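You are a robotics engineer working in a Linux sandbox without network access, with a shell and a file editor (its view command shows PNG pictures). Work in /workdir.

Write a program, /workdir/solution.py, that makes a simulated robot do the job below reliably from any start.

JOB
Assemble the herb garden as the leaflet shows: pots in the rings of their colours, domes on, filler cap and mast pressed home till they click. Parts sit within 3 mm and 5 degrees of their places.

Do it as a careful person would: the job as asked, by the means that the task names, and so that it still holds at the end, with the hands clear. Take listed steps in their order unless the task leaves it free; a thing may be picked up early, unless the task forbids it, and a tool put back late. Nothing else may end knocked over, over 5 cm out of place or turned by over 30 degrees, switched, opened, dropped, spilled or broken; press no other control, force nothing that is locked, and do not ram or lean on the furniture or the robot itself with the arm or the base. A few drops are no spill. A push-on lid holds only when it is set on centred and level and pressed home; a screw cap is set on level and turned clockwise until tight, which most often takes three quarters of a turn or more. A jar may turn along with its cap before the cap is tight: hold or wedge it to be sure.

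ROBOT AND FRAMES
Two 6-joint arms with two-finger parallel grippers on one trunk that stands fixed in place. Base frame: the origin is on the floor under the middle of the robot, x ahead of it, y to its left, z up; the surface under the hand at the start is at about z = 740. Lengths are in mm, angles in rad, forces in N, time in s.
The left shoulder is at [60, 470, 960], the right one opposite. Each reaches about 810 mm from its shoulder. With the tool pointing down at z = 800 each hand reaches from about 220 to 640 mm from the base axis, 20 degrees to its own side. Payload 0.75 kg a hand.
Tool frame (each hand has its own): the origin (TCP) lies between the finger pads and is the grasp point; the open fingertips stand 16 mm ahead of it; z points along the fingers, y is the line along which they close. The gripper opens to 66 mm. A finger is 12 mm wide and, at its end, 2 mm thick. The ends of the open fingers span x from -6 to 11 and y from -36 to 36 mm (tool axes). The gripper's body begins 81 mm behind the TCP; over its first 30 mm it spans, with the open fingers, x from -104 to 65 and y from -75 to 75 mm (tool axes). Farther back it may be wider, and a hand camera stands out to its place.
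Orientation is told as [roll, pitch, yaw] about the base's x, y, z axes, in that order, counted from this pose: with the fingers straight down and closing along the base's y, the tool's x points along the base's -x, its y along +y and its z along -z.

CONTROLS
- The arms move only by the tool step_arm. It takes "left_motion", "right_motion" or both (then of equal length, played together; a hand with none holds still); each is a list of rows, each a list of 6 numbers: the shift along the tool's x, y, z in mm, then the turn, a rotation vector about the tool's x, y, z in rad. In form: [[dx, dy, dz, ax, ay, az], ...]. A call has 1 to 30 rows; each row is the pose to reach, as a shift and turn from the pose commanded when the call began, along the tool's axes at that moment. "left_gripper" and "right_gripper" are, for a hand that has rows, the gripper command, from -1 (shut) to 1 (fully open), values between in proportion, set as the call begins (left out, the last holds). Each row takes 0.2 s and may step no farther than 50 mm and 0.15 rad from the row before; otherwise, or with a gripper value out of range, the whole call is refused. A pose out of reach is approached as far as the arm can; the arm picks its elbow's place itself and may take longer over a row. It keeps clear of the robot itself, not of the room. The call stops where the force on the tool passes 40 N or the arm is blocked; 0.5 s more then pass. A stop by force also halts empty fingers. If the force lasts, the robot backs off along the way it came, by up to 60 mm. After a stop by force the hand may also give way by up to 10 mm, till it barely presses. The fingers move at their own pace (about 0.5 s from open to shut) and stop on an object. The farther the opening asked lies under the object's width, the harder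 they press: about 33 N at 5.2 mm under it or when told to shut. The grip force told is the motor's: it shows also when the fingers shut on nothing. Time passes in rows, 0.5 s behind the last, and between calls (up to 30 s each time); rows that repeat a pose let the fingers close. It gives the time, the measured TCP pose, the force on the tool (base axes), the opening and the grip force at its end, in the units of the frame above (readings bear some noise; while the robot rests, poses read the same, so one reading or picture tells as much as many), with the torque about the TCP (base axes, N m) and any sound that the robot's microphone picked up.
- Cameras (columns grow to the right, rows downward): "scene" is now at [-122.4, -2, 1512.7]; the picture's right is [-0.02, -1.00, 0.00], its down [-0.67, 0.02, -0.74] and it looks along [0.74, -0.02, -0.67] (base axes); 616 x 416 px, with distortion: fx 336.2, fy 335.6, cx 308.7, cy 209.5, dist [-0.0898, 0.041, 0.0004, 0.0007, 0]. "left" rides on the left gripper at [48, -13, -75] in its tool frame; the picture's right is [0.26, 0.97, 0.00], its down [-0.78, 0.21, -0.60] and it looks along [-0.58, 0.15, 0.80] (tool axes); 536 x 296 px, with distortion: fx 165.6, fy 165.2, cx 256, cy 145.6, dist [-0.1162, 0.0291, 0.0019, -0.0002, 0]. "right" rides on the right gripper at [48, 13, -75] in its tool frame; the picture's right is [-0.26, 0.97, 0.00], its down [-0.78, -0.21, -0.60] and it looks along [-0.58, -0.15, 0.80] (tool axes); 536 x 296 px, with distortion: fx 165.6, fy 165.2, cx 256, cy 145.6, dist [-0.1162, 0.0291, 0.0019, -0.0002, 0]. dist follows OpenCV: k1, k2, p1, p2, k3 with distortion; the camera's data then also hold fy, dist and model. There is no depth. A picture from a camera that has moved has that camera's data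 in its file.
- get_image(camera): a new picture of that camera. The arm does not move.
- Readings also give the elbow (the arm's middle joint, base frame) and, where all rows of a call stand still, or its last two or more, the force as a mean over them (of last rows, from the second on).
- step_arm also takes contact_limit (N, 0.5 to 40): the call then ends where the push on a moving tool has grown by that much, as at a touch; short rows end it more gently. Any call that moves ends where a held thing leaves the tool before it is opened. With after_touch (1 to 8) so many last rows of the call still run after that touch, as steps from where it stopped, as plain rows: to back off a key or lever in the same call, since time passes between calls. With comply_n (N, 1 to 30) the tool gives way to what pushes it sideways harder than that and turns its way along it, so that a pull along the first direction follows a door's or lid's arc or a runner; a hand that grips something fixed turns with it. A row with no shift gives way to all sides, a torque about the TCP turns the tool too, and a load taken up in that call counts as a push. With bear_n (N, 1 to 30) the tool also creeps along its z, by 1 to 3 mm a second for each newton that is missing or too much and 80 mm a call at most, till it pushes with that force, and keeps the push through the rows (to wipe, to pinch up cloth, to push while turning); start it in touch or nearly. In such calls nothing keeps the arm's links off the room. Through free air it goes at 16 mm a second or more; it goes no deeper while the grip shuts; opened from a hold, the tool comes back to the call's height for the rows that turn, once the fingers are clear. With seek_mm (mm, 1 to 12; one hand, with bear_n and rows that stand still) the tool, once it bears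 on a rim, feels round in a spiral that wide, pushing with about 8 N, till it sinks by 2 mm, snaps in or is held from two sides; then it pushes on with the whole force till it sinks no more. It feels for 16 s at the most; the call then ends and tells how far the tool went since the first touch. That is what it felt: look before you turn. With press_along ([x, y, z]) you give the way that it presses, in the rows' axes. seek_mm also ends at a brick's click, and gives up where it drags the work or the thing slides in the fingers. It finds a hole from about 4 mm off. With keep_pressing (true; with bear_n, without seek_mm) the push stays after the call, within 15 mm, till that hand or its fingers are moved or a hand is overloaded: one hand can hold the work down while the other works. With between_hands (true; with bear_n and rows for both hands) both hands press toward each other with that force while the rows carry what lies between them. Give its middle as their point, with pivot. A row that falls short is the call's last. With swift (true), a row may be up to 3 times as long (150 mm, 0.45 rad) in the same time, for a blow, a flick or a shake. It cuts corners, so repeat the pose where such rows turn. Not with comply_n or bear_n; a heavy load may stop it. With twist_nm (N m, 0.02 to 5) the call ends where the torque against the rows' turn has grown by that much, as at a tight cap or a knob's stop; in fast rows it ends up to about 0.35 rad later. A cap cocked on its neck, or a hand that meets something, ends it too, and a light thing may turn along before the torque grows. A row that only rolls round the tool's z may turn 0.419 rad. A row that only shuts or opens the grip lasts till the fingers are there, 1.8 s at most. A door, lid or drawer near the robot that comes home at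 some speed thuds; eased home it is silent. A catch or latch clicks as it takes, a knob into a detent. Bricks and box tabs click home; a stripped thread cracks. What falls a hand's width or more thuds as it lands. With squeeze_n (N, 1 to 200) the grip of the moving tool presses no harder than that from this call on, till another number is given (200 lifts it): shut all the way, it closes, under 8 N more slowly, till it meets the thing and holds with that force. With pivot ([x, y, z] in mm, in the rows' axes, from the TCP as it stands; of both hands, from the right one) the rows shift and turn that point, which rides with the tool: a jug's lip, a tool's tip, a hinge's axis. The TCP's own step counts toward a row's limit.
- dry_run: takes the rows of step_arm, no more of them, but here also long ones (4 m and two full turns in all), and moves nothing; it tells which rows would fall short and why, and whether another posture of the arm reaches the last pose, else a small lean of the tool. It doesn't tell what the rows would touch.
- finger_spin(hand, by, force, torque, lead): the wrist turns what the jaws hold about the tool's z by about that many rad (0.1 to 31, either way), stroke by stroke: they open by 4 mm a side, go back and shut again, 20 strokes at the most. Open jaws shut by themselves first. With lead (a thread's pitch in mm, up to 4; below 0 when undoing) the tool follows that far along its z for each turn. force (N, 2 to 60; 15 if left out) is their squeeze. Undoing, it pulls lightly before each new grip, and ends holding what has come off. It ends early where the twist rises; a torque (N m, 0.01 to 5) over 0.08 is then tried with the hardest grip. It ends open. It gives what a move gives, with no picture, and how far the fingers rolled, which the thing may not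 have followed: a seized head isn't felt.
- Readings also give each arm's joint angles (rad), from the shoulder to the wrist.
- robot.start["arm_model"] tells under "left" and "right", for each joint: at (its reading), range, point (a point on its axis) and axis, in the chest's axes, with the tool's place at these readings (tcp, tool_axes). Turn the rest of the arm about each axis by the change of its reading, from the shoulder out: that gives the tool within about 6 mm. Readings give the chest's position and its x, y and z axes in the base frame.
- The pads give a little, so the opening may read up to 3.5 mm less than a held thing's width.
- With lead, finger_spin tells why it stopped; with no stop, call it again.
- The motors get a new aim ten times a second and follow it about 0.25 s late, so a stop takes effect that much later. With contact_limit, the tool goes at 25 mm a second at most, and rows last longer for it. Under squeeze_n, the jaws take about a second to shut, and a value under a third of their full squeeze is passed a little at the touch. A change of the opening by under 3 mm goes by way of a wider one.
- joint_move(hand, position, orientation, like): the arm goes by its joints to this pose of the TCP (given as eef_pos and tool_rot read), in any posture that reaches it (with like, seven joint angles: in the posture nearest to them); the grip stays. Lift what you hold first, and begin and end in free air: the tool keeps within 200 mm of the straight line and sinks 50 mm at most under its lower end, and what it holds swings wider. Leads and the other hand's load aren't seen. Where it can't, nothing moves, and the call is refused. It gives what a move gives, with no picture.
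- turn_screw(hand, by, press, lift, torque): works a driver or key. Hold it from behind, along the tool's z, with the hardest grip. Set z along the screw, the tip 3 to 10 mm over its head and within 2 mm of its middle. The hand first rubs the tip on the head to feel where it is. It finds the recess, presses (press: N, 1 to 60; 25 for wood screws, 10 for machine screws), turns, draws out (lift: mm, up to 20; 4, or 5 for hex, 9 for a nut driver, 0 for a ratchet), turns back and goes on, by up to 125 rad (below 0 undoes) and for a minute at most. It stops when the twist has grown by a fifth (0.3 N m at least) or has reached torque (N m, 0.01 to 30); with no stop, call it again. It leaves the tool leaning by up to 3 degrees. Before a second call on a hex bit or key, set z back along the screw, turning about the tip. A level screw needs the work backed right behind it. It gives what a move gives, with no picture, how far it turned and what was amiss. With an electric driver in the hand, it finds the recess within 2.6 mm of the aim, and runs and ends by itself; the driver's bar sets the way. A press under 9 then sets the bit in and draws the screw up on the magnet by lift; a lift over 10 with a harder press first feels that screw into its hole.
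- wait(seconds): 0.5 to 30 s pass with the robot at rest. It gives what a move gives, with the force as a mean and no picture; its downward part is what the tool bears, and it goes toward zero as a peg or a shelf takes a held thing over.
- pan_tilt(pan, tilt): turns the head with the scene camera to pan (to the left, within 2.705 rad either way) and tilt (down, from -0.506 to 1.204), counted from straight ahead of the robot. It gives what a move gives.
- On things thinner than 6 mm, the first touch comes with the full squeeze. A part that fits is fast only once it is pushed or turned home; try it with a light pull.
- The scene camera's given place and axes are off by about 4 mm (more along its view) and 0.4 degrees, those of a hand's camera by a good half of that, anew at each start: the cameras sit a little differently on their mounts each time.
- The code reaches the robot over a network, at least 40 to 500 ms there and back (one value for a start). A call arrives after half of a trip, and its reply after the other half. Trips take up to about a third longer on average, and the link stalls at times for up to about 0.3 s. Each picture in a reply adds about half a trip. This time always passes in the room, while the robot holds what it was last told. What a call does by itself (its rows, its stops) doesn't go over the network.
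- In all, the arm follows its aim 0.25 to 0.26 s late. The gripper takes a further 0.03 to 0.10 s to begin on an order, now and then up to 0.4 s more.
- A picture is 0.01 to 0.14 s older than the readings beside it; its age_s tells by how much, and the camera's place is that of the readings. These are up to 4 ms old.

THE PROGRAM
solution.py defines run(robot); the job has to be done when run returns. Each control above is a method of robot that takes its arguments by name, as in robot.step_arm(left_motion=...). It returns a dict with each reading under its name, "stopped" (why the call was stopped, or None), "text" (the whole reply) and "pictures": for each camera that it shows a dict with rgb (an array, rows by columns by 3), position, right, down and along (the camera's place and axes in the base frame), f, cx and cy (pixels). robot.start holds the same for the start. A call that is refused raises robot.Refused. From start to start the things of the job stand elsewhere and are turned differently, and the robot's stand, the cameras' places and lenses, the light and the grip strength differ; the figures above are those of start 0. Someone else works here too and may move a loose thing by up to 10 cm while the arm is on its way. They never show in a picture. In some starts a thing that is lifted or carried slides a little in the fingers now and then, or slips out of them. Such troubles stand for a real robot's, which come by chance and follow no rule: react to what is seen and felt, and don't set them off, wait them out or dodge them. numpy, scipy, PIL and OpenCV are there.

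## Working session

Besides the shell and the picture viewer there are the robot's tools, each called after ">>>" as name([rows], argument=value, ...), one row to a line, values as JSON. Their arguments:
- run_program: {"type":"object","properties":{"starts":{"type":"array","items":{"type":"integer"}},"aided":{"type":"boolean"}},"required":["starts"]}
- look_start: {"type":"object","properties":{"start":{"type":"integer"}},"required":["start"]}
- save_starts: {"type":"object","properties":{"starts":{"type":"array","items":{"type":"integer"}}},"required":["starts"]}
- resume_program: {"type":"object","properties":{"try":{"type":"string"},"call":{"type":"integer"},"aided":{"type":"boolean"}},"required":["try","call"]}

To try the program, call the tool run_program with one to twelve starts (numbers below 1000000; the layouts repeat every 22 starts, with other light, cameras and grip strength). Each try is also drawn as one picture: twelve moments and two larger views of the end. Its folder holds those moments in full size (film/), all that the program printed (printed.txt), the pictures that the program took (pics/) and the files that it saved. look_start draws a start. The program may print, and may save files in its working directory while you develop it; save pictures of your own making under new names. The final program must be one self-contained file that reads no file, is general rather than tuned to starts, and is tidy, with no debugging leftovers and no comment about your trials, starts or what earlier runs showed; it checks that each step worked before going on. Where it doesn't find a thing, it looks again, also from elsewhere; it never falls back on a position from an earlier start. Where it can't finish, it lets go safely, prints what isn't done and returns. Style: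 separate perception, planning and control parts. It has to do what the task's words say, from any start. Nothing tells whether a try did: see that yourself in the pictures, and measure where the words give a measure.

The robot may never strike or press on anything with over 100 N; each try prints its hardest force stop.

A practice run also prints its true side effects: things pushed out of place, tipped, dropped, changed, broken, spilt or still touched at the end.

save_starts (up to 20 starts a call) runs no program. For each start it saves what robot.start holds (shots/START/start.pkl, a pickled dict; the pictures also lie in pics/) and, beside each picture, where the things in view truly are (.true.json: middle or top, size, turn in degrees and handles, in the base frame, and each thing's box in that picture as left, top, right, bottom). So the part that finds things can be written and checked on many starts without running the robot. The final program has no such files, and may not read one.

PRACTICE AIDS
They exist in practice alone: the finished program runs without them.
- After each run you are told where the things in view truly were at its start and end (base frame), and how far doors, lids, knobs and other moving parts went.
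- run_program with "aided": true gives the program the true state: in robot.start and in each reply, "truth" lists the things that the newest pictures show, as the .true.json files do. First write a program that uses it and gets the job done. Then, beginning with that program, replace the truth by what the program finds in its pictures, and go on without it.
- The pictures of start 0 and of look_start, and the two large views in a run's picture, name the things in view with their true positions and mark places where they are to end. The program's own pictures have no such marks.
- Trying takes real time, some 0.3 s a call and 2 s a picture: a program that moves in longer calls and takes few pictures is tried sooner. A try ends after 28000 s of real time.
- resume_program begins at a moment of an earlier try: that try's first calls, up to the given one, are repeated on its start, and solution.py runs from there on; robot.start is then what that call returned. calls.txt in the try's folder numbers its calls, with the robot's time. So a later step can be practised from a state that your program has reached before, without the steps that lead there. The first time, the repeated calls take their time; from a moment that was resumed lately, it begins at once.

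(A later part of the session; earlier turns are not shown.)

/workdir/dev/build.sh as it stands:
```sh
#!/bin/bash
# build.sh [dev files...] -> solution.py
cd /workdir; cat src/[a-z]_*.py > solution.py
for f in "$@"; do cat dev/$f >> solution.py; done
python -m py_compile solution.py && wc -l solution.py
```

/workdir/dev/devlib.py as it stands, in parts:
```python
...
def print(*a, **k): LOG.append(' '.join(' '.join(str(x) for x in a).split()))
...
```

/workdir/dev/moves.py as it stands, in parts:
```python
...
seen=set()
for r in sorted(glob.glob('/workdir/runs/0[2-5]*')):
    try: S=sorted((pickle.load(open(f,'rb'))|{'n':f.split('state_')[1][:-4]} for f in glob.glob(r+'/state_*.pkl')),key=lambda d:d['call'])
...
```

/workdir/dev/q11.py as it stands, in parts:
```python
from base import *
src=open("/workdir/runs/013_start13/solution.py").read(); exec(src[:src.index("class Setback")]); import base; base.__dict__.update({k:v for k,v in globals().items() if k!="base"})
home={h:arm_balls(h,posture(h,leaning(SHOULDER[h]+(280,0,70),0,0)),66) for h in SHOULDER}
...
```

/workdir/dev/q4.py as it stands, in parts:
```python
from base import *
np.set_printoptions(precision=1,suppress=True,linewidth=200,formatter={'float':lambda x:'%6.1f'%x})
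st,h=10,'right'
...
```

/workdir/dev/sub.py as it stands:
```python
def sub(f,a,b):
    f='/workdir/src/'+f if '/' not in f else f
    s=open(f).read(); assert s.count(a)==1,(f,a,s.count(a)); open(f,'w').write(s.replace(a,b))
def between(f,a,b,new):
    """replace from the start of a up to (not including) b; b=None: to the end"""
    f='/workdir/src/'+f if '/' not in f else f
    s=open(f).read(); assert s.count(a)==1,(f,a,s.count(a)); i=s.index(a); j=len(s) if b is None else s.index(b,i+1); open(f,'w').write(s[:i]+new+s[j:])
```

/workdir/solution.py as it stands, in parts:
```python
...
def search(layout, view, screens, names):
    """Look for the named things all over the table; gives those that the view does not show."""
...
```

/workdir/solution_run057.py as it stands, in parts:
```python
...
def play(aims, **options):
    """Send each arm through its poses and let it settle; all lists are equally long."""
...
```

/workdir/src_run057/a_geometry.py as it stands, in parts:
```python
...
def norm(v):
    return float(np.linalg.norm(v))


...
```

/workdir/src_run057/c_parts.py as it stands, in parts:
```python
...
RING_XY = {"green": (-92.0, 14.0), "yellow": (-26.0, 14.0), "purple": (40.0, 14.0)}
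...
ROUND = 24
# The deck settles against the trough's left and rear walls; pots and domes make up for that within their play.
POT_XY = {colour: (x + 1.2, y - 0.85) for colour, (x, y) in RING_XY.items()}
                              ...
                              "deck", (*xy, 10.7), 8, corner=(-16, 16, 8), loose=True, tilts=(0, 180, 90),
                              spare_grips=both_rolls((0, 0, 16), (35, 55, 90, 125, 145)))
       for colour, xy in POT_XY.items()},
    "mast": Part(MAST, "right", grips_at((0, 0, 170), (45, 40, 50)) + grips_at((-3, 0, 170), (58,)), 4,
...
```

>>> run_program(starts=[524,525,526,527,528,529,530,531,532,533,534])

```text
start 524: the program ran to its end; ended at 811 s after 491 calls; force stops 0; side effects: none; picture: runs/057_start524/film.png
truly, at the start (base frame, mm): herb trough middle [544.0, -37.0, 776.0], turned -86.0 degrees; float gauge middle [513.0, -242.0, 781.0], turned -88.0 degrees; pot deck middle [484.0, 295.0, 755.0], turned -107.0 degrees; basil pot middle [369.0, -289.0, 777.0], turned -84.0 degrees; seedling dome middle [446.0, -460.0, 761.0], turned -56.0 degrees; thyme pot middle [600.0, -227.0, 777.0], turned -94.0 degrees; seedling dome middle [644.0, -350.0, 761.0], turned -77.0 degrees; sage pot middle [451.0, -325.0, 777.0], turned -84.0 degrees; seedling dome middle [526.0, -428.0, 761.0], turned -90.0 degrees; grow lamp middle [686.0, 322.0, 755.0], turned -98.0 degrees; filler cap middle [524.0, -297.0, 748.0], turned -87.0 degrees; lamp mast middle [693.0, -228.0, 863.0], turned -89.0 degrees; mast holder middle [693.0, -228.0, 760.0], turned -89.0 degrees
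truly, at the end (base frame, mm): herb trough middle [386.0, -17.0, 776.0], turned -103.0 degrees; float gauge middle [374.0, -122.0, 791.0], turned -129.0 degrees; pot deck middle [368.0, -14.0, 817.0], turned -103.0 degrees; basil pot middle [402.0, 73.0, 799.0], turned -139.0 degrees; seedling dome middle [372.0, -57.0, 834.0], turned -8.0 degrees; thyme pot middle [387.0, 7.0, 799.0], turned -46.0 degrees; seedling dome middle [401.0, 73.0, 834.0], turned -29.0 degrees; sage pot middle [373.0, -57.0, 799.0], turned -48.0 degrees; seedling dome middle [386.0, 7.0, 834.0], turned -28.0 degrees; grow lamp middle [415.0, -24.0, 976.0], turned -103.0 degrees; filler cap middle [318.0, -109.0, 817.0], turned -41.0 degrees; lamp mast middle [453.0, -33.0, 877.0], turned -103.0 degrees
green pot, attempt 1: the green pot is not where it was
The herb garden is assembled.

start 525: the program ran to its end; ended at 659 s after 439 calls; force stops 0; side effects: none; picture: runs/057_start525/film.png
truly, at the start (base frame, mm): herb trough middle [549.0, -37.0, 776.0], turned -103.0 degrees; float gauge middle [466.0, -257.0, 781.0], turned -104.0 degrees; pot deck middle [394.0, 291.0, 755.0], turned -87.0 degrees; basil pot middle [463.0, -412.0, 777.0], turned -89.0 degrees; seedling dome middle [539.0, -440.0, 761.0], turned -93.0 degrees; thyme pot middle [556.0, -241.0, 777.0], turned -88.0 degrees; seedling dome middle [675.0, -331.0, 761.0], turned -87.0 degrees; sage pot middle [382.0, -276.0, 777.0], turned -105.0 degrees; seedling dome middle [611.0, -453.0, 761.0], turned -66.0 degrees; grow lamp middle [556.0, 321.0, 755.0], turned -94.0 degrees; filler cap middle [560.0, -312.0, 748.0], turned -84.0 degrees; lamp mast middle [652.0, -254.0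, 863.0], turned -90.0 degrees; mast holder middle [652.0, -254.0, 760.0], turned -90.0 degrees
truly, at the end (base frame, mm): herb trough middle [375.0, -28.0, 776.0], turned -114.0 degrees; float gauge middle [342.0, -128.0, 791.0], turned -82.0 degrees; pot deck middle [357.0, -21.0, 817.0], turned -114.0 degrees; basil pot middle [407.0, 57.0, 799.0], turned -38.0 degrees; seedling dome middle [380.0, -3.0, 834.0], turned -41.0 degrees; thyme pot middle [380.0, -3.0, 799.0], turned -70.0 degrees; seedling dome middle [352.0, -65.0, 834.0], turned -83.0 degrees; sage pot middle [353.0, -64.0, 799.0], turned -84.0 degrees; seedling dome middle [406.0, 56.0, 834.0], turned -16.0 degrees; grow lamp middle [402.0, -40.0, 976.0], turned -114.0 degrees; filler cap middle [289.0, -105.0, 817.0], turned -93.0 degrees; lamp mast middle [438.0, -56.0, 877.0], turned -24.0 degrees
The herb garden is assembled.

start 526: the program ran to its end; ended at 795 s after 547 calls; force stops 0; side effects: none; picture: runs/057_start526/film.png
truly, at the start (base frame, mm): herb trough middle [575.0, -39.0, 776.0], turned -93.0 degrees; float gauge middle [418.0, -190.0, 781.0], turned -90.0 degrees; pot deck middle [430.0, 308.0, 755.0], turned -85.0 degrees; basil pot middle [360.0, -323.0, 777.0], turned -96.0 degrees; seedling dome middle [421.0, -466.0, 761.0], turned -98.0 degrees; thyme pot middle [546.0, -273.0, 777.0], turned -95.0 degrees; seedling dome middle [627.0, -356.0, 761.0], turned -81.0 degrees; sage pot middle [451.0, -304.0, 777.0], turned -67.0 degrees; seedling dome middle [661.0, -462.0, 761.0], turned -95.0 degrees; grow lamp middle [604.0, 264.0, 755.0], turned -82.0 degrees; filler cap middle [493.0, -391.0, 748.0], turned -77.0 degrees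; lamp mast middle [641.0, -241.0, 863.0], turned -102.0 degrees; mast holder middle [641.0, -241.0, 760.0], turned -102.0 degrees
truly, at the end (base frame, mm): herb trough middle [383.0, -18.0, 776.0], turned -103.0 degrees; float gauge middle [371.0, -121.0, 791.0], turned -102.0 degrees; pot deck middle [366.0, -13.0, 817.0], turned -103.0 degrees; basil pot middle [400.0, 73.0, 799.0], turned 9.0 degrees; seedling dome middle [399.0, 72.0, 834.0], turned -81.0 degrees; thyme pot middle [385.0, 8.0, 799.0], turned -64.0 degrees; seedling dome middle [384.0, 8.0, 834.0], turned -33.0 degrees; sage pot middle [371.0, -56.0, 799.0], turned -48.0 degrees; seedling dome middle [370.0, -57.0, 834.0], turned -48.0 degrees; grow lamp middle [412.0, -24.0, 977.0], turned -103.0 degrees; filler cap middle [316.0, -109.0, 817.0], turned -30.0 degrees; lamp mast middle [451.0, -33.0, 877.0], turned -13.0 degrees
The herb garden is assembled.

start 527: the program ran to its end; ended at 707 s after 421 calls; force stops 0; side effects: none; picture: runs/057_start527/film.png
truly, at the start (base frame, mm): herb trough middle [499.0, -17.0, 776.0], turned -76.0 degrees; float gauge middle [325.0, -158.0, 781.0], turned -91.0 degrees; pot deck middle [478.0, 298.0, 755.0], turned -100.0 degrees; basil pot middle [378.0, -398.0, 777.0], turned -96.0 degrees; seedling dome middle [463.0, -465.0, 761.0], turned -62.0 degrees; thyme pot middle [553.0, -227.0, 777.0], turned -91.0 degrees; seedling dome middle [701.0, -354.0, 761.0], turned -64.0 degrees; sage pot middle [378.0, -323.0, 777.0], turned -84.0 degrees; seedling dome middle [655.0, -461.0, 761.0], turned -107.0 degrees; grow lamp middle [658.0, 328.0, 755.0], turned -102.0 degrees; filler cap middle [538.0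, -308.0, 748.0], turned -112.0 degrees; lamp mast middle [643.0, -267.0, 863.0], turned -91.0 degrees; mast holder middle [643.0, -267.0, 760.0], turned -91.0 degrees
truly, at the end (base frame, mm): herb trough middle [383.0, 2.0, 776.0], turned -89.0 degrees; float gauge middle [396.0, -102.0, 791.0], turned -105.0 degrees; pot deck middle [365.0, 1.0, 817.0], turned -89.0 degrees; basil pot middle [377.0, 93.0, 799.0], turned -126.0 degrees; seedling dome middle [378.0, -39.0, 834.0], turned 0.0 degrees; thyme pot middle [378.0, 27.0, 799.0], turned -76.0 degrees; seedling dome middle [378.0, 27.0, 834.0], turned -33.0 degrees; sage pot middle [379.0, -39.0, 799.0], turned -53.0 degrees; seedling dome middle [377.0, 93.0, 834.0], turned -45.0 degrees; grow lamp middle [413.0, 2.0, 976.0], turned -89.0 degrees; filler cap middle [338.0, -103.0, 817.0], turned -96.0 degrees; lamp mast middle [452.0, 3.0, 877.0], turned 1.0 degrees; mast holder middle [643.0, -267.0, 760.0], turned -91.0 degrees
The herb garden is assembled.

start 528: the program ran to its end; ended at 807 s after 462 calls; force stops 0; side effects: none; picture: runs/057_start528/film.png
truly, at the start (base frame, mm): herb trough middle [563.0, -26.0, 776.0], turned -98.0 degrees; float gauge middle [408.0, -164.0, 781.0], turned -105.0 degrees; pot deck middle [441.0, 296.0, 755.0], turned -93.0 degrees; basil pot middle [372.0, -375.0, 777.0], turned -56.0 degrees; seedling dome middle [463.0, -443.0, 761.0], turned -100.0 degrees; thyme pot middle [526.0, -246.0, 777.0], turned -81.0 degrees; seedling dome middle [644.0, -340.0, 761.0], turned -78.0 degrees; sage pot middle [384.0, -263.0, 777.0], turned -54.0 degrees; seedling dome middle [626.0, -438.0, 761.0], turned -52.0 degrees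; grow lamp middle [619.0, 284.0, 755.0], turned -72.0 degrees; filler cap middle [466.0, -332.0, 748.0], turned -66.0 degrees; lamp mast middle [626.0, -256.0, 863.0], turned -82.0 degrees; mast holder middle [626.0, -256.0, 760.0], turned -82.0 degrees
truly, at the end (base frame, mm): herb trough middle [379.0, -18.0, 776.0], turned -102.0 degrees; float gauge middle [367.0, -122.0, 791.0], turned -102.0 degrees; pot deck middle [360.0, -14.0, 817.0], turned -102.0 degrees; basil pot middle [392.0, 72.0, 799.0], turned -81.0 degrees; seedling dome middle [377.0, 8.0, 834.0], turned -38.0 degrees; thyme pot middle [378.0, 7.0, 799.0], turned -68.0 degrees; seedling dome middle [364.0, -57.0, 834.0], turned -75.0 degrees; sage pot middle [365.0, -56.0, 799.0], turned -36.0 degrees; seedling dome middle [392.0, 72.0, 834.0], turned 12.0 degrees; grow lamp middle [408.0, -24.0, 976.0], turned -102.0 degrees; filler cap middle [310.0, -110.0, 817.0], turned -33.0 degrees; lamp mast middle [446.0, -32.0, 877.0], turned -12.0 degrees; mast holder middle [623.0, -257.0, 760.0], turned -82.0 degrees
deck, attempt 1: the deck is not where it was
The herb garden is assembled.

start 529: the program ran to its end; ended at 718 s after 496 calls; force stops 0; side effects: none; picture: runs/057_start529/film.png
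truly, at the start (base frame, mm): herb trough middle [578.0, -9.0, 776.0], turned -82.0 degrees; float gauge middle [429.0, -175.0, 781.0], turned -70.0 degrees; pot deck middle [418.0, 308.0, 755.0], turned -95.0 degrees; basil pot middle [369.0, -361.0, 777.0], turned -88.0 degrees; seedling dome middle [455.0, -408.0, 761.0], turned -126.0 degrees; thyme pot middle [561.0, -229.0, 777.0], turned -110.0 degrees; seedling dome middle [692.0, -324.0, 761.0], turned -63.0 degrees; sage pot middle [477.0, -305.0, 777.0], turned -96.0 degrees; seedling dome middle [548.0, -461.0, 761.0], turned -74.0 degrees; grow lamp middle [574.0, 283.0, 755.0], turned -84.0 degrees; filler cap middle [608.0, -333.0, 748.0], turned -74.0 degrees; lamp mast middle [672.0, -215.0, 863.0], turned -88.0 degrees; mast holder middle [672.0, -215.0, 760.0], turned -88.0 degrees
truly, at the end (base frame, mm): herb trough middle [375.0, 0.0, 776.0], turned -90.0 degrees; float gauge middle [387.0, -104.0, 791.0], turned -110.0 degrees; pot deck middle [357.0, 1.0, 817.0], turned -90.0 degrees; basil pot middle [371.0, 93.0, 799.0], turned -117.0 degrees; seedling dome middle [371.0, -40.0, 834.0], turned -80.0 degrees; thyme pot middle [371.0, 27.0, 799.0], turned -78.0 degrees; seedling dome middle [370.0, 93.0, 834.0], turned -18.0 degrees; sage pot middle [372.0, -39.0, 799.0], turned -50.0 degrees; seedling dome middle [370.0, 27.0, 834.0], turned -13.0 degrees; grow lamp middle [405.0, 0.0, 976.0], turned -90.0 degrees; filler cap middle [329.0, -103.0, 817.0], turned -28.0 degrees; lamp mast middle [444.0, 0.0, 877.0], turned 0.0 degrees
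lamp, attempt 1: the lamp is not where it was
The herb garden is assembled.

start 530: the program ran to its end; ended at 771 s after 477 calls; force stops 0; side effects: none; picture: runs/057_start530/film.png
truly, at the start (base frame, mm): herb trough middle [554.0, -40.0, 776.0], turned -98.0 degrees; float gauge middle [399.0, -166.0, 781.0], turned -75.0 degrees; pot deck middle [471.0, 287.0, 755.0], turned -86.0 degrees; basil pot middle [349.0, -330.0, 777.0], turned -96.0 degrees; seedling dome middle [539.0, -436.0, 761.0], turned -66.0 degrees; thyme pot middle [550.0, -269.0, 777.0], turned -87.0 degrees; seedling dome middle [641.0, -344.0, 761.0], turned -107.0 degrees; sage pot middle [468.0, -301.0, 777.0], turned -97.0 degrees; seedling dome middle [624.0, -476.0, 761.0], turned -109.0 degrees; grow lamp middle [696.0, 271.0, 755.0], turned -59.0 degrees; filler cap middle [424.0, -383.0, 748.0], turned -55.0 degrees; lamp mast middle [635.0, -245.0, 863.0], turned -90.0 degrees
truly, at the end (base frame, mm): herb trough middle [385.0, -10.0, 776.0], turned -102.0 degrees; float gauge middle [375.0, -114.0, 791.0], turned -87.0 degrees; pot deck middle [367.0, -7.0, 817.0], turned -102.0 degrees; basil pot middle [399.0, 80.0, 799.0], turned 21.0 degrees; seedling dome middle [385.0, 15.0, 834.0], turned -3.0 degrees; thyme pot middle [386.0, 15.0, 799.0], turned -47.0 degrees; seedling dome middle [398.0, 80.0, 834.0], turned -72.0 degrees; sage pot middle [373.0, -49.0, 799.0], turned -61.0 degrees; seedling dome middle [373.0, -50.0, 834.0], turned -61.0 degrees; grow lamp middle [414.0, -16.0, 976.0], turned -102.0 degrees; filler cap middle [319.0, -103.0, 817.0], turned -23.0 degrees; lamp mast middle [453.0, -24.0, 877.0], turned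 -12.0 degrees
The herb garden is assembled.

start 531: the program ran to its end; ended at 647 s after 462 calls; force stops 0; side effects: none; picture: runs/057_start531/film.png
truly, at the start (base frame, mm): herb trough middle [566.0, -15.0, 776.0], turned -78.0 degrees; float gauge middle [366.0, -146.0, 781.0], turned -120.0 degrees; pot deck middle [396.0, 311.0, 755.0], turned -101.0 degrees; basil pot middle [358.0, -292.0, 777.0], turned -51.0 degrees; seedling dome middle [462.0, -457.0, 761.0], turned -56.0 degrees; thyme pot middle [540.0, -260.0, 777.0], turned -75.0 degrees; seedling dome middle [677.0, -347.0, 761.0], turned -92.0 degrees; sage pot middle [451.0, -299.0, 777.0], turned -87.0 degrees; seedling dome middle [621.0, -469.0, 761.0], turned -109.0 degrees; grow lamp middle [629.0, 341.0, 755.0], turned -100.0 degrees; filler cap middle [598.0, -364.0, 748.0], turned -92.0 degrees; lamp mast middle [647.0, -253.0, 863.0], turned -104.0 degrees; mast holder middle [647.0, -253.0, 760.0], turned -104.0 degrees
truly, at the end (base frame, mm): herb trough middle [381.0, 1.0, 776.0], turned -89.0 degrees; float gauge middle [393.0, -103.0, 791.0], turned 150.0 degrees; pot deck middle [363.0, 1.0, 817.0], turned -89.0 degrees; basil pot middle [377.0, 94.0, 799.0], turned 40.0 degrees; seedling dome middle [377.0, -39.0, 834.0], turned 4.0 degrees; thyme pot middle [377.0, 27.0, 799.0], turned -40.0 degrees; seedling dome middle [376.0, 26.0, 834.0], turned -62.0 degrees; sage pot middle [378.0, -39.0, 799.0], turned -54.0 degrees; seedling dome middle [375.0, 93.0, 834.0], turned -48.0 degrees; grow lamp middle [411.0, 1.0, 976.0], turned -90.0 degrees; filler cap middle [336.0, -103.0, 817.0], turned -46.0 degrees; lamp mast middle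 [451.0, 2.0, 877.0], turned 1.0 degrees
The herb garden is assembled.

start 532: the program ran to its end; ended at 685 s after 425 calls; force stops 0; side effects: none; picture: runs/057_start532/film.png
truly, at the start (base frame, mm): herb trough middle [579.0, -43.0, 776.0], turned -94.0 degrees; float gauge middle [502.0, -224.0, 781.0], turned -84.0 degrees; pot deck middle [455.0, 285.0, 755.0], turned -65.0 degrees; basil pot middle [361.0, -415.0, 777.0], turned -59.0 degrees; seedling dome middle [453.0, -475.0, 761.0], turned -100.0 degrees; thyme pot middle [560.0, -296.0, 777.0], turned -91.0 degrees; seedling dome middle [647.0, -357.0, 761.0], turned -73.0 degrees; sage pot middle [389.0, -241.0, 777.0], turned -109.0 degrees; seedling dome middle [531.0, -421.0, 761.0], turned -90.0 degrees; grow lamp middle [665.0, 276.0, 755.0], turned -104.0 degrees; filler cap middle [572.0, -358.0, 748.0], turned -92.0 degrees; lamp mast middle [639.0, -246.0, 863.0], turned -91.0 degrees; mast holder middle [639.0, -246.0, 760.0], turned -91.0 degrees
truly, at the end (base frame, mm): herb trough middle [377.0, -25.0, 776.0], turned -107.0 degrees; float gauge middle [357.0, -127.0, 791.0], turned -83.0 degrees; pot deck middle [360.0, -20.0, 817.0], turned -107.0 degrees; basil pot middle [400.0, 64.0, 799.0], turned 61.0 degrees; seedling dome middle [361.0, -63.0, 834.0], turned -44.0 degrees; thyme pot middle [381.0, 0.0, 799.0], turned -60.0 degrees; seedling dome middle [399.0, 64.0, 834.0], turned -30.0 degrees; sage pot middle [361.0, -63.0, 799.0], turned -80.0 degrees; seedling dome middle [380.0, 0.0, 834.0], turned -32.0 degrees; grow lamp middle [406.0, -34.0, 976.0], turned -107.0 degrees; filler cap middle [302.0, -111.0, 817.0], turned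 -109.0 degrees; lamp mast middle [444.0, -45.0, 877.0], turned -17.0 degrees
yellow pot, attempt 1: the yellow pot is not where it was
The herb garden is assembled.

start 533: the program ran to its end; ended at 954 s after 639 calls; force stops 0; side effects: none; picture: runs/057_start533/film.png
truly, at the start (base frame, mm): herb trough middle [530.0, -39.0, 776.0], turned -80.0 degrees; float gauge middle [360.0, -109.0, 781.0], turned -99.0 degrees; pot deck middle [492.0, 305.0, 755.0], turned -99.0 degrees; basil pot middle [348.0, -302.0, 777.0], turned -55.0 degrees; seedling dome middle [474.0, -476.0, 761.0], turned -77.0 degrees; thyme pot middle [544.0, -242.0, 777.0], turned -75.0 degrees; seedling dome middle [612.0, -352.0, 761.0], turned -78.0 degrees; sage pot middle [339.0, -210.0, 777.0], turned -106.0 degrees; seedling dome middle [641.0, -457.0, 761.0], turned -75.0 degrees; grow lamp middle [711.0, 262.0, 755.0], turned -111.0 degrees; filler cap middle [454.0, -379.0, 748.0], turned -55.0 degrees; lamp mast middle [648.0, -251.0, 863.0], turned -95.0 degrees; mast holder middle [648.0, -251.0, 760.0], turned -95.0 degrees
truly, at the end (base frame, mm): herb trough middle [375.0, -1.0, 776.0], turned -90.0 degrees; float gauge middle [386.0, -106.0, 791.0], turned -113.0 degrees; pot deck middle [357.0, -2.0, 817.0], turned -90.0 degrees; basil pot middle [371.0, 89.0, 799.0], turned -102.0 degrees; seedling dome middle [370.0, 88.0, 834.0], turned 14.0 degrees; thyme pot middle [370.0, 23.0, 799.0], turned -56.0 degrees; seedling dome middle [370.0, -42.0, 834.0], turned -27.0 degrees; sage pot middle [371.0, -42.0, 799.0], turned 3.0 degrees; seedling dome middle [370.0, 22.0, 834.0], turned -15.0 degrees; grow lamp middle [404.0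, -1.0, 976.0], turned -90.0 degrees; filler cap middle [329.0, -106.0, 817.0], turned -11.0 degrees; lamp mast middle [444.0, -1.0, 877.0], turned 0.0 degrees
purple pot, attempt 1: stopped in row 6 (right hand): the held thing left the tool; the commanded pose is now the measured one
While backing off: the purple pot has slipped out of the hand
mast, attempt 1: the mast does not go in
The herb garden is assembled.

start 534: the program ran to its end; ended at 621 s after 431 calls; force stops 0; side effects: none; picture: runs/057_start534/film.png
truly, at the start (base frame, mm): herb trough middle [506.0, -43.0, 776.0], turned -97.0 degrees; float gauge middle [521.0, -230.0, 781.0], turned -79.0 degrees; pot deck middle [405.0, 277.0, 755.0], turned -57.0 degrees; basil pot middle [402.0, -430.0, 777.0], turned -68.0 degrees; seedling dome middle [510.0, -444.0, 761.0], turned -105.0 degrees; thyme pot middle [591.0, -267.0, 777.0], turned -84.0 degrees; seedling dome middle [614.0, -347.0, 761.0], turned -104.0 degrees; sage pot middle [483.0, -300.0, 777.0], turned -86.0 degrees; seedling dome middle [697.0, -449.0, 761.0], turned -68.0 degrees; grow lamp middle [612.0, 315.0, 755.0], turned -96.0 degrees; filler cap middle [536.0, -365.0, 748.0], turned -86.0 degrees; lamp mast middle [686.0, -256.0, 863.0], turned -83.0 degrees; mast holder middle [686.0, -256.0, 760.0], turned -83.0 degrees
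truly, at the end (base frame, mm): herb trough middle [381.0, -22.0, 776.0], turned -101.0 degrees; float gauge middle [371.0, -126.0, 791.0], turned -74.0 degrees; pot deck middle [363.0, -18.0, 817.0], turned -102.0 degrees; basil pot middle [394.0, 69.0, 799.0], turned -47.0 degrees; seedling dome middle [394.0, 69.0, 834.0], turned -87.0 degrees; thyme pot middle [381.0, 5.0, 799.0], turned -69.0 degrees; seedling dome middle [368.0, -60.0, 834.0], turned -70.0 degrees; sage pot middle [369.0, -60.0, 799.0], turned -69.0 degrees; seedling dome middle [380.0, 4.0, 834.0], turned -4.0 degrees; grow lamp middle [410.0, -28.0, 976.0], turned -102.0 degrees; filler cap middle [314.0, -114.0, 817.0], turned -38.0 degrees; lamp mast middle [449.0, -36.0, 877.0], turned -12.0 degrees
The herb garden is assembled.
```

```bash
cd /workdir/dev; cat > meas.py <<'E'
import sys,numpy as np
# start | trough x y yaw | float | deck | pots g y p | domes g y p | lamp | cap | mast
N=['float','deck','gp','yp','pp','gd','yd','pd','lamp','cap','mast']
S=np.array([(104,30),(0,0),(-92,14),(-26,14),(40,14),(-92,14),(-26,14),(40,14),(0,48.5),(104,-28),(0,88)],float)
for l in sys.stdin:
    v=np.array(l.split(),float); a=np.radians(v[3]); R=np.array([[np.cos(a),-np.sin(a)],[np.sin(a),np.cos(a)]])
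    P=(v[4:].reshape(-1,2)-v[1:3])@R+(0,18.5); d=np.linalg.norm(P-S,axis=1)
    print(int(v[0]),' '.join('%s %.1f'%x for x in zip(N,d)),'| max %.1f'%d.max())
E
python meas.py <<'E'
524 386 -17 -103 374 -122 368 -14 402 73 387 7 373 -57 401 73 386 7 372 -57 415 -24 318 -109 453 -33
525 375 -28 -114 342 -128 357 -21 407 57 380 -3 353 -64 406 56 380 -3 352 -65 402 -40 289 -105 438 -56
526 383 -18 -103 371 -121 366 -13 400 73 385 8 371 -56 399 72 384 8 370 -57 412 -24 316 -109 451 -33
527 383 2 -89 396 -102 365 1 377 93 378 27 379 -39 377 93 378 27 378 -39 413 2 338 -103 452 3
528 379 -18 -102 367 -122 360 -14 392 72 378 7 365 -56 392 72 377 8 364 -57 408 -24 310 -110 446 -32
529 375 0 -90 387 -104 357 1 371 93 371 27 372 -39 370 93 370 27 371 -40 405 0 329 -103 444 0
530 385 -10 -102 375 -114 367 -7 399 80 386 15 373 -49 398 80 385 15 373 -50 414 -16 319 -103 453 -24
531 381 1 -89 393 -103 363 1 377 94 377 27 378 -39 375 93 376 26 377 -39 411 1 336 -103 451 2
532 377 -25 -107 357 -127 360 -20 400 64 381 0 361 -63 399 64 380 0 361 -63 406 -34 302 -111 444 -45
533 375 -1 -90 386 -106 357 -2 371 89 370 23 371 -42 370 88 370 22 370 -42 404 -1 329 -106 444 -1
534 381 -22 -101 371 -126 363 -18 394 69 381 5 369 -60 394 69 380 4 368 -60 410 -28 314 -114 449 -36
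E
```

```text
524 float 1.1 deck 1.2 gp 0.7 yp 2.4 pp 2.1 gd 1.5 yd 2.8 pd 2.1 lamp 0.3 cap 1.3 mast 0.8 | max 2.8
525 float 1.2 deck 1.2 gp 1.6 yp 1.6 pp 2.1 gd 3.0 yd 1.6 pd 3.5 lamp 0.5 cap 1.5 mast 0.6 | max 3.5
526 float 0.9 deck 1.3 gp 0.8 yp 0.6 pp 1.4 gd 0.7 yd 0.6 pd 1.1 lamp 0.8 cap 1.7 mast 0.7 | max 1.7
527 float 0.4 deck 0.8 gp 0.9 yp 0.9 pp 0.9 gd 0.9 yd 0.9 pd 1.5 lamp 0.5 cap 0.4 mast 0.5 | max 1.5
528 float 1.6 deck 0.9 gp 2.0 yp 2.4 pp 1.3 gd 2.0 yd 3.0 pd 2.4 lamp 0.4 cap 1.9 mast 1.1 | max 3.0
529 float 0.5 deck 1.1 gp 1.1 yp 1.1 pp 1.8 gd 1.1 yd 1.1 pd 0.5 lamp 0.0 cap 1.1 mast 0.5 | max 1.8
530 float 0.4 deck 0.9 gp 1.2 yp 1.4 pp 1.1 gd 2.0 yd 1.7 pd 1.9 lamp 0.4 cap 1.5 mast 0.5 | max 2.0
531 float 1.3 deck 0.6 gp 2.4 yp 1.0 pp 0.8 gd 0.1 yd 0.9 pd 0.2 lamp 0.5 cap 0.9 mast 0.6 | max 2.4
532 float 1.0 deck 0.8 gp 0.5 yp 1.4 pp 1.1 gd 0.7 yd 1.2 pd 1.1 lamp 0.4 cap 0.2 mast 0.6 | max 1.4
533 float 1.1 deck 1.1 gp 2.1 yp 2.1 pp 1.1 gd 3.0 yd 3.0 pd 1.1 lamp 1.0 cap 1.1 mast 0.5 | max 3.0
534 float 1.5 deck 0.5 gp 0.2 yp 0.8 pp 0.4 gd 0.2 yd 1.6 pd 1.0 lamp 0.5 cap 1.9 mast 0.8 | max 1.9
```

View /workdir/runs/057_start533/film.png

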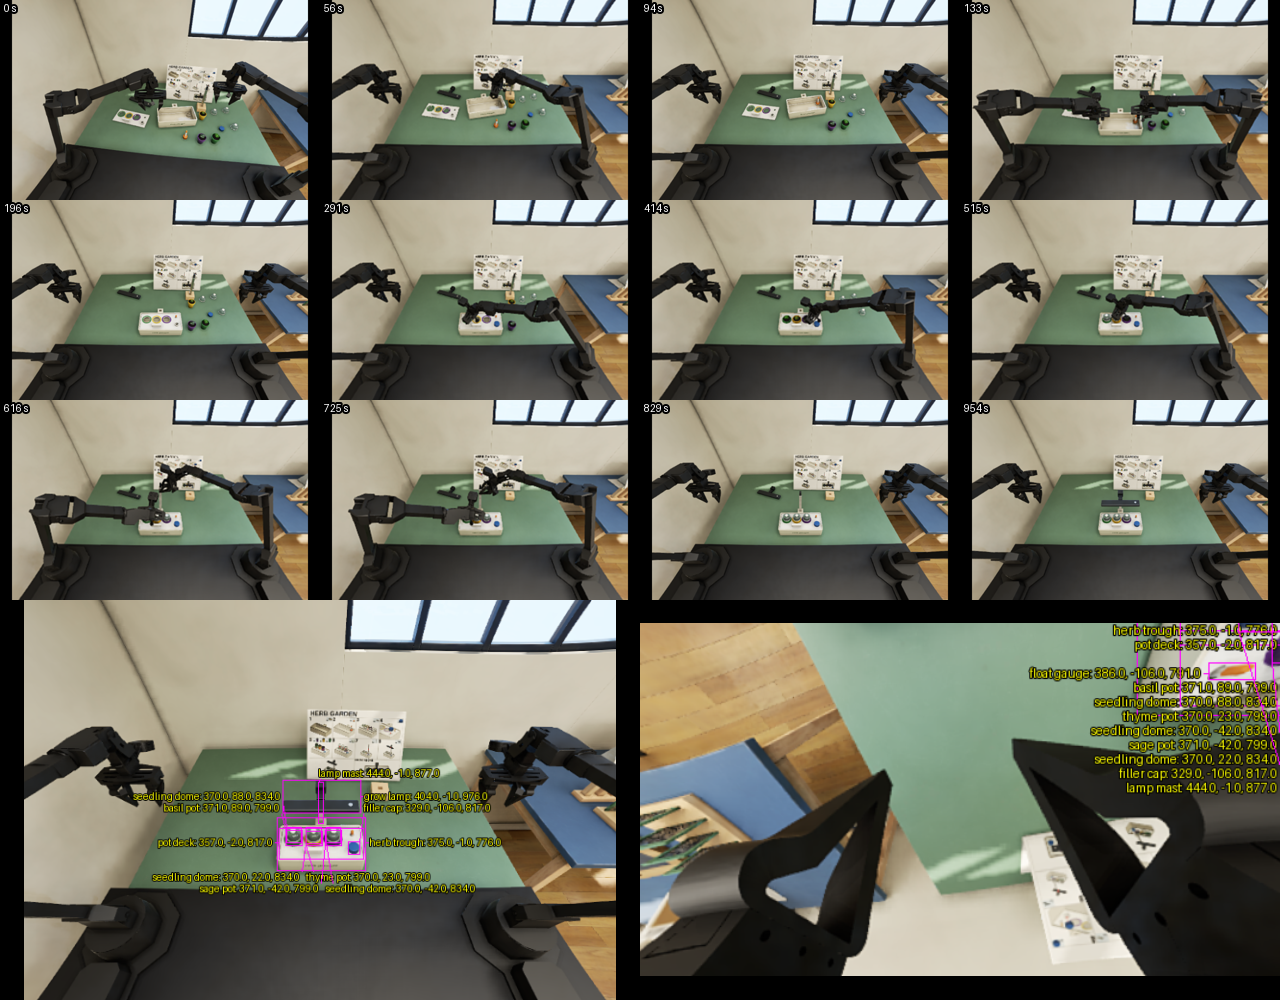

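```bash
cd /workdir/dev; cat > ends057.txt <<'E'
524 386 -17 -103 374 -122 368 -14 402 73 387 7 373 -57 401 73 386 7 372 -57 415 -24 318 -109 453 -33
525 375 -28 -114 342 -128 357 -21 407 57 380 -3 353 -64 406 56 380 -3 352 -65 402 -40 289 -105 438 -56
526 383 -18 -103 371 -121 366 -13 400 73 385 8 371 -56 399 72 384 8 370 -57 412 -24 316 -109 451 -33
527 383 2 -89 396 -102 365 1 377 93 378 27 379 -39 377 93 378 27 378 -39 413 2 338 -103 452 3
528 379 -18 -102 367 -122 360 -14 392 72 378 7 365 -56 392 72 377 8 364 -57 408 -24 310 -110 446 -32
529 375 0 -90 387 -104 357 1 371 93 371 27 372 -39 370 93 370 27 371 -40 405 0 329 -103 444 0
530 385 -10 -102 375 -114 367 -7 399 80 386 15 373 -49 398 80 385 15 373 -50 414 -16 319 -103 453 -24
531 381 1 -89 393 -103 363 1 377 94 377 27 378 -39 375 93 376 26 377 -39 411 1 336 -103 451 2
532 377 -25 -107 357 -127 360 -20 400 64 381 0 361 -63 399 64 380 0 361 -63 406 -34 302 -111 444 -45
533 375 -1 -90 386 -106 357 -2 371 89 370 23 371 -42 370 88 370 22 370 -42 404 -1 329 -106 444 -1
534 381 -22 -101 371 -126 363 -18 394 69 381 5 369 -60 394 69 380 4 368 -60 410 -28 314 -114 449 -36
1070 385 -13 -108 363 -115 368 -6 411 76 389 13 369 -49 410 76 389 13 368 -50 413 -23 310 -97 451 -34
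1036 381 -12 -102 371 -116 362 -9 395 78 380 14 367 -51 394 77 380 14 366 -51 410 -18 313 -105 449 -26
1174 382 -15 -102 371 -119 364 -11 397 76 383 11 368 -53 396 76 381 11 368 -53 411 -21 314 -106 450 -30
518 380 -28 -113 349 -128 362 -22 409 58 384 -3 358 -64 408 57 383 -3 358 -65 407 -40 295 -106 444 -55
1035 380 -1 -90 392 -104 361 -2 375 90 375 25 374 -42 374 90 374 24 374 -41 410 -1 333 -106 450 -1
1114 382 -10 -108 361 -112 364 -4 405 79 384 16 364 -47 404 78 383 16 363 -47 411 -18 305 -95 448 -31
1090 379 -28 -113 348 -128 362 -20 411 59 385 -1 359 -63 410 59 385 -2 358 -63 406 -39 296 -105 443 -55
1123 377 0 -90 388 -103 358 1 372 93 372 26 373 -40 371 93 371 26 373 -40 406 0 331 -104 446 1
1070 384 -11 -108 363 -114 366 -6 407 77 386 14 366 -49 406 77 386 14 366 -49 412 -20 307 -96 450 -32
382 381 -13 -102 371 -117 363 -9 396 78 383 13 369 -51 396 77 383 13 368 -51 410 -19 314 -104 448 -28
380 379 -20 -101 369 -124 361 -16 393 72 379 7 366 -58 391 71 378 6 365 -58 408 -26 313 -112 447 -34
519 378 -26 -113 348 -126 362 -19 411 61 384 0 359 -61 410 61 383 0 359 -61 405 -38 295 -103 441 -54
516 379 -12 -108 357 -115 362 -7 404 76 383 13 363 -50 402 76 382 13 362 -50 407 -21 303 -97 445 -34
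521 376 -5 -90 387 -109 357 -5 372 86 371 20 371 -46 371 86 370 20 371 -47 406 -5 328 -109 446 -5
369 377 -9 -101 368 -113 360 -6 391 81 379 17 366 -48 391 81 378 16 365 -48 407 -15 312 -102 446 -23
411 375 -4 -91 385 -108 357 -3 373 88 372 22 371 -44 373 87 372 22 371 -44 405 -5 328 -107 445 -5
412 380 -19 -108 358 -121 362 -14 403 69 383 7 362 -57 402 69 382 6 361 -57 409 -28 303 -104 446 -40
413 377 -8 -101 368 -112 359 -5 390 82 377 18 364 -48 389 81 376 18 363 -47 407 -14 311 -101 445 -21
414 382 -16 -102 371 -120 365 -12 398 75 385 10 371 -53 397 74 384 9 370 -54 412 -22 316 -108 450 -31
415 373 -27 -114 341 -127 357 -19 407 59 380 -2 354 -61 406 59 379 -2 354 -62 400 -40 289 -103 437 -56
416 382 -18 -103 370 -122 365 -14 399 73 384 9 370 -57 399 73 385 9 370 -57 412 -24 315 -109 450 -33
417 380 6 -89 392 -97 362 7 374 98 375 32 375 -34 374 98 375 32 375 -34 410 8 335 -98 449 7
418 380 -16 -103 369 -119 362 -12 395 75 380 10 366 -54 394 74 379 10 365 -54 410 -22 312 -107 448 -31
E
cat > stats.py <<'E'
import sys,numpy as np
np.set_printoptions(precision=2,suppress=True,linewidth=200)
N=['float','deck','gp','yp','pp','gd','yd','pd','lamp','cap','mast']
S=np.array([(104,30),(0,0),(-92,14),(-26,14),(40,14),(-92,14),(-26,14),(40,14),(0,48.5),(104,-28),(0,88)],float); D=[]
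for l in open(sys.argv[1]):
    v=np.array(l.split(),float); a=np.radians(v[3]); R=np.array([[np.cos(a),-np.sin(a)],[np.sin(a),np.cos(a)]])
    D.append((v[4:].reshape(-1,2)-v[1:3])@R+(0,18.5)-S)
D=np.array(D)
def show(n,d): d=d.reshape(-1,2); print('%-10s'%n,d.mean(0),d.std(0),'max %.1f'%np.linalg.norm(d,axis=1).max(),'max about mean %.1f'%np.linalg.norm(d-d.mean(0),axis=1).max())
for k,n in enumerate(N): show(n,D[:,k])
show('pot-deck',D[:,2:5]-D[:,1:2]); show('dome-pot',D[:,5:8]-D[:,2:5]); show('dome-deck',D[:,5:8]-D[:,1:2]); show('cap-deck',D[:,9]-D[:,1]); show('pot',D[:,2:5]); show('dome',D[:,5:8])
print(np.round(D[:,1,0],1))
E
python stats.py ends057.txt; sed -n 95,135p ../src/c_parts.py; grep -A12 "== deck" ../runs/054_start{382,380,519,516}/log.txt | grep seated | cut -c1-150
```

```text
float      [-0.07 -0.39] [0.53 0.67] max 1.6 max about mean 1.7
deck       [0.03 0.18] [0.76 0.57] max 1.6 max about mean 1.6
gp         [0.27 0.09] [0.86 0.93] max 2.8 max about mean 2.8
yp         [ 0.45 -0.14] [0.82 0.95] max 2.4 max about mean 2.2
pp         [0.42 0.02] [0.9 1. ] max 2.4 max about mean 2.4
gd         [ 0.82 -0.66] [1.02 0.93] max 4.1 max about mean 3.0
yd         [ 0.81 -0.76] [0.83 1.1 ] max 3.1 max about mean 2.8
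pd         [ 0.77 -0.52] [0.9  1.09] max 3.5 max about mean 2.6
lamp       [-0.05 -0.15] [0.54 0.44] max 1.5 max about mean 1.4
cap        [-0.02  0.  ] [0.71 0.92] max 1.9 max about mean 1.9
mast       [ 0.   -0.09] [0.51 0.45] max 1.3 max about mean 1.3
pot-deck   [ 0.35 -0.19] [0.56 0.67] max 2.1 max about mean 2.1
dome-pot   [ 0.42 -0.64] [0.53 0.55] max 2.2 max about mean 1.7
dome-deck  [ 0.77 -0.83] [0.64 0.78] max 2.8 max about mean 2.0
cap-deck   [-0.05 -0.18] [0.45 0.72] max 1.8 max about mean 1.6
pot        [ 0.38 -0.01] [0.87 0.97] max 2.8 max about mean 2.6
dome       [ 0.8  -0.65] [0.92 1.05] max 4.1 max about mean 3.1
[ 1.1  0.9 -1.   0.7  0.  -1.   0.8 -0.3  0.2  1.  -0.5 -1.4  1.  -0.2  1.5  1.  -0.1 -0.7 -1.   0.8 -0.2 -0.5 -0.2  0.5 -0.   0.3 -0.7  0.8  0.5 -0.4 -0.8 -0.1 -1.3  0.2]

def cap_shape():
    shape = Shape(2.0)
    shape.circle(18, 0, "blue")
    shape.circle(14.2, 0, "dark", weight=2)
    shape.circle(17.5, 17, "any")
    shape.flank((18, 0), (18, 16), "blue")
    shape.solids += [lathe([(18, 0), (18, 16), (17.5, 17)])]
    shape.mark("blue", 1, hoop(12, 4), hoop(12, 14))
    shape.mark("blue", -1, hoop(36, 9))
    return shape


def float_shape():
    shape = Shape(2.0)
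    shape.circle(15, 0, "orange")
    shape.circle(15, 18, "any")
    shape.flank((15, 0), (15, 18), "orange")
    shape.flank((5, 18), (5, 66), "any")
    shape.flank((5, 66), (5, 78), "orange")
    shape.solids += [lathe([(15, 0), (15, 18)]), lathe([(5, 0), (5, 82)])]
    shape.mark("orange", 2, hoop(9, 5))
    shape.mark("pale", 1, lattice((0,), (0,), (36, 44, 52)))
    shape.mark("orange", 1, (0, 0, 74))
    shape.mark("orange", -2, hoop(34, 9))
    return shape


def dome_shape():
    shape = Shape(2.0)
    shape.circle(8.7, 43, "bright", weight=1.5)
    shape.circle(8.7, 39.3, "bright")
    shape.band([(24, 8), (24, 10.7), (22, 8)], "bright")
    shape.circle(22.6, 0, "any", weight=0.3)
    shape.solids += [lathe([(23.5, 8), (23.5, 26), (8, 39)]), lathe([(8.7, 39.3), (8.7, 43)])]
    shape.mark("spot", 1, hoop(3, 42))
    shape.mark("glint", 1, hoop(23, 9))
    shape.mark("glint", -1, hoop(31, 9))
    shape.mark("table", 0.5, hoop(46, 20))
    return shape

../runs/054_start380/log.txt-v46 seated [ 0.05 -0.04 -0.25 0.03 -0.14 -0.23] trough 0.81/286 | deck 0.81/274
../runs/054_start519/log.txt-v44 seated [-0.34 0.32 0.52 -0.05 -0.37 -0.04] trough 0.90/319 | deck 0.86/282
../runs/054_start516/log.txt-v70 seated [ 0.26 0.64 -0.02 -0.24 -0.05 -0.08] trough 0.90/325 | deck 0.88/310
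```

```bash
cd /workdir/dev; for r in 022 025 026 028 031 032 033 034 035 037 040; do f=$(ls -d ../runs/${r}_* 2>/dev/null | head -1); [ -n "$f" ] && echo $r $(grep -h "^POT_XY" $f/solution.py | cut -c1-50); done; python - <<'E'
import glob,re,numpy as np,collections
np.set_printoptions(precision=2,suppress=True)
G=collections.defaultdict(lambda:collections.defaultdict(list))
for d in sorted(glob.glob('/workdir/runs/0[2-5]*')):
    try: l=[l for l in open(d+'/log.txt') if l.startswith("{'float'")][-1]; src=open(d+'/solution.py').read()
    except Exception: continue
    v={n:np.array(x.split(),float)[:2] for n,x in re.findall(r"'([a-z ]+)': 'TRUE \[([^\]]*)\]",l)}
    m=re.search(r'POT_XY = \{colour: \(x ([+-] [\d.]+), y ([+-] [\d.]+)\)',src); aim=tuple(float(x.replace(' ','')) for x in m.groups()) if m else (0,0)
    if 'deck' not in v: continue
    g=G[d.split('/')[-1][:3],aim]; g['deck'].append(v['deck'])
    for n in v:
        if n.split()[-1] in('pot','dome') and np.abs(v[n]).max()<8: g[n.split()[-1]].append(v[n]+aim-v['deck'])
for k,g in G.items():
    if len(g['deck'])>2: print(k,len(g['deck']),*['%s %s+-%s'%(n,np.mean(x,0),np.std(x,0)) for n,x in g.items()])
E
```

```text
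022
025
026
028
031
032
033
034
035 POT_XY = {colour: (x + 0.6, y - 0.35) for colour,
037 POT_XY = {colour: (x + 1.2, y - 0.85) for colour,
040 POT_XY = {colour: (x + 1.2, y - 0.85) for colour,
('020', (0, 0)) 4 deck [-0.75  0.9 ]+-[0.35 0.34] pot [-0.07  0.26]+-[0.61 0.61] dome [0.04 0.01]+-[0.51 0.59]
('022', (0, 0)) 12 deck [-0.73  0.71]+-[0.5  0.54] pot [-0.49  0.07]+-[0.58 0.62] dome [-0.42  0.01]+-[0.66 0.67]
('027', (0, 0)) 9 deck [-0.51  0.5 ]+-[0.73 0.46] pot [-0.25  0.17]+-[0.51 0.62] dome [-0.14 -0.34]+-[0.51 0.77]
('028', (0, 0)) 12 deck [-0.7   0.74]+-[0.47 0.62] pot [-0.42  0.36]+-[0.46 0.49] dome [-0.18  0.09]+-[0.62 0.57]
('031', (0, 0)) 12 deck [-0.59  0.59]+-[0.59 0.89] pot [-0.48  0.12]+-[0.58 0.6 ] dome [-0.29  0.02]+-[0.72 0.74]
('032', (0, 0)) 12 deck [-0.82  0.48]+-[0.35 0.32] pot [-0.15  0.36]+-[0.58 0.75] dome [0.11 0.17]+-[0.66 0.8 ]
('033', (0, 0)) 8 deck [-0.82  0.43]+-[0.25 0.63] pot [-0.5   0.13]+-[0.53 0.71] dome [-0.5   0.22]+-[0.61 0.87]
('034', (0, 0)) 12 deck [-0.67  0.43]+-[0.5  0.62] pot [-0.4  0.2]+-[0.63 0.56] dome [-0.27 -0.12]+-[0.76 0.81]
('035', (0.6, -0.35)) 12 deck [-0.33  0.81]+-[0.62 0.41] pot [ 0.1  -0.05]+-[0.71 0.68] dome [ 0.37 -0.15]+-[0.79 0.67]
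('037', (1.2, -0.85)) 12 deck [-0.22  0.24]+-[0.85 0.68] pot [ 0.35 -0.09]+-[0.6  0.64] dome [ 0.74 -0.68]+-[0.59 0.78]
('038', (1.2, -0.85)) 11 deck [-0.36 -0.17]+-[0.59 0.89] pot [ 0.26 -0.01]+-[0.75 0.62] dome [ 0.9  -0.44]+-[0.62 0.6 ]
('040', (1.2, -0.85)) 12 deck [ 0.32 -0.19]+-[0.7  0.78] pot [ 0.44 -0.09]+-[0.57 0.51] dome [ 0.91 -0.71]+-[0.73 0.6 ]
('052', (1.2, -0.85)) 11 deck [-0.14 -0.4 ]+-[0.89 0.57] pot [ 0.18 -0.07]+-[0.59 0.59] dome [ 0.9 -0.6]+-[0.57 0.75]
('053', (1.2, -0.85)) 8 deck [ 0.14 -0.2 ]+-[0.91 0.38] pot [ 0.24 -0.41]+-[0.52 0.78] dome [ 0.7  -1.04]+-[0.69 0.76]
('054', (1.2, -0.85)) 8 deck [-0.03  0.26]+-[0.54 0.64] pot [ 0.32 -0.06]+-[0.51 0.63] dome [ 0.68 -0.75]+-[0.5  0.81]
('055', (1.2, -0.85)) 3 deck [0.2 0.2]+-[0.65 0.27] pot [ 0.55 -0.22]+-[0.48 0.59] dome [ 0.94 -0.83]+-[0.53 1.03]
('056', (1.2, -0.85)) 6 deck [-0.57  0.8 ]+-[0.51 0.46] pot [ 0.22 -0.43]+-[0.67 0.73] dome [ 0.65 -0.74]+-[0.67 0.91]
```

```bash
cd /workdir/dev; python - <<'E'
from sub import sub
sub('c_parts.py',"# The deck settles against the trough's left and rear walls; pots and domes make up for that within their play.",
"# The deck goes in against the trough's left and rear walls; the pots make up for that within their play.")
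sub('c_parts.py','''(35, 55, 90, 125, 145)))
       for colour, xy in POT_XY.items()},''','''(35, 55, 90, 125, 145)))
       for colour, xy in RING_XY.items()},''')
E
./build.sh; cd ..; cp -r src src_run058; cp solution.py solution_run058.py; diff solution.py solution_run057.py
```

```text
2396 solution.py
553c553
< # The deck goes in against the trough's left and rear walls; the pots make up for that within their play.
---
> # The deck settles against the trough's left and rear walls; pots and domes make up for that within their play.
574c574
<        for colour, xy in RING_XY.items()},
---
>        for colour, xy in POT_XY.items()},
```

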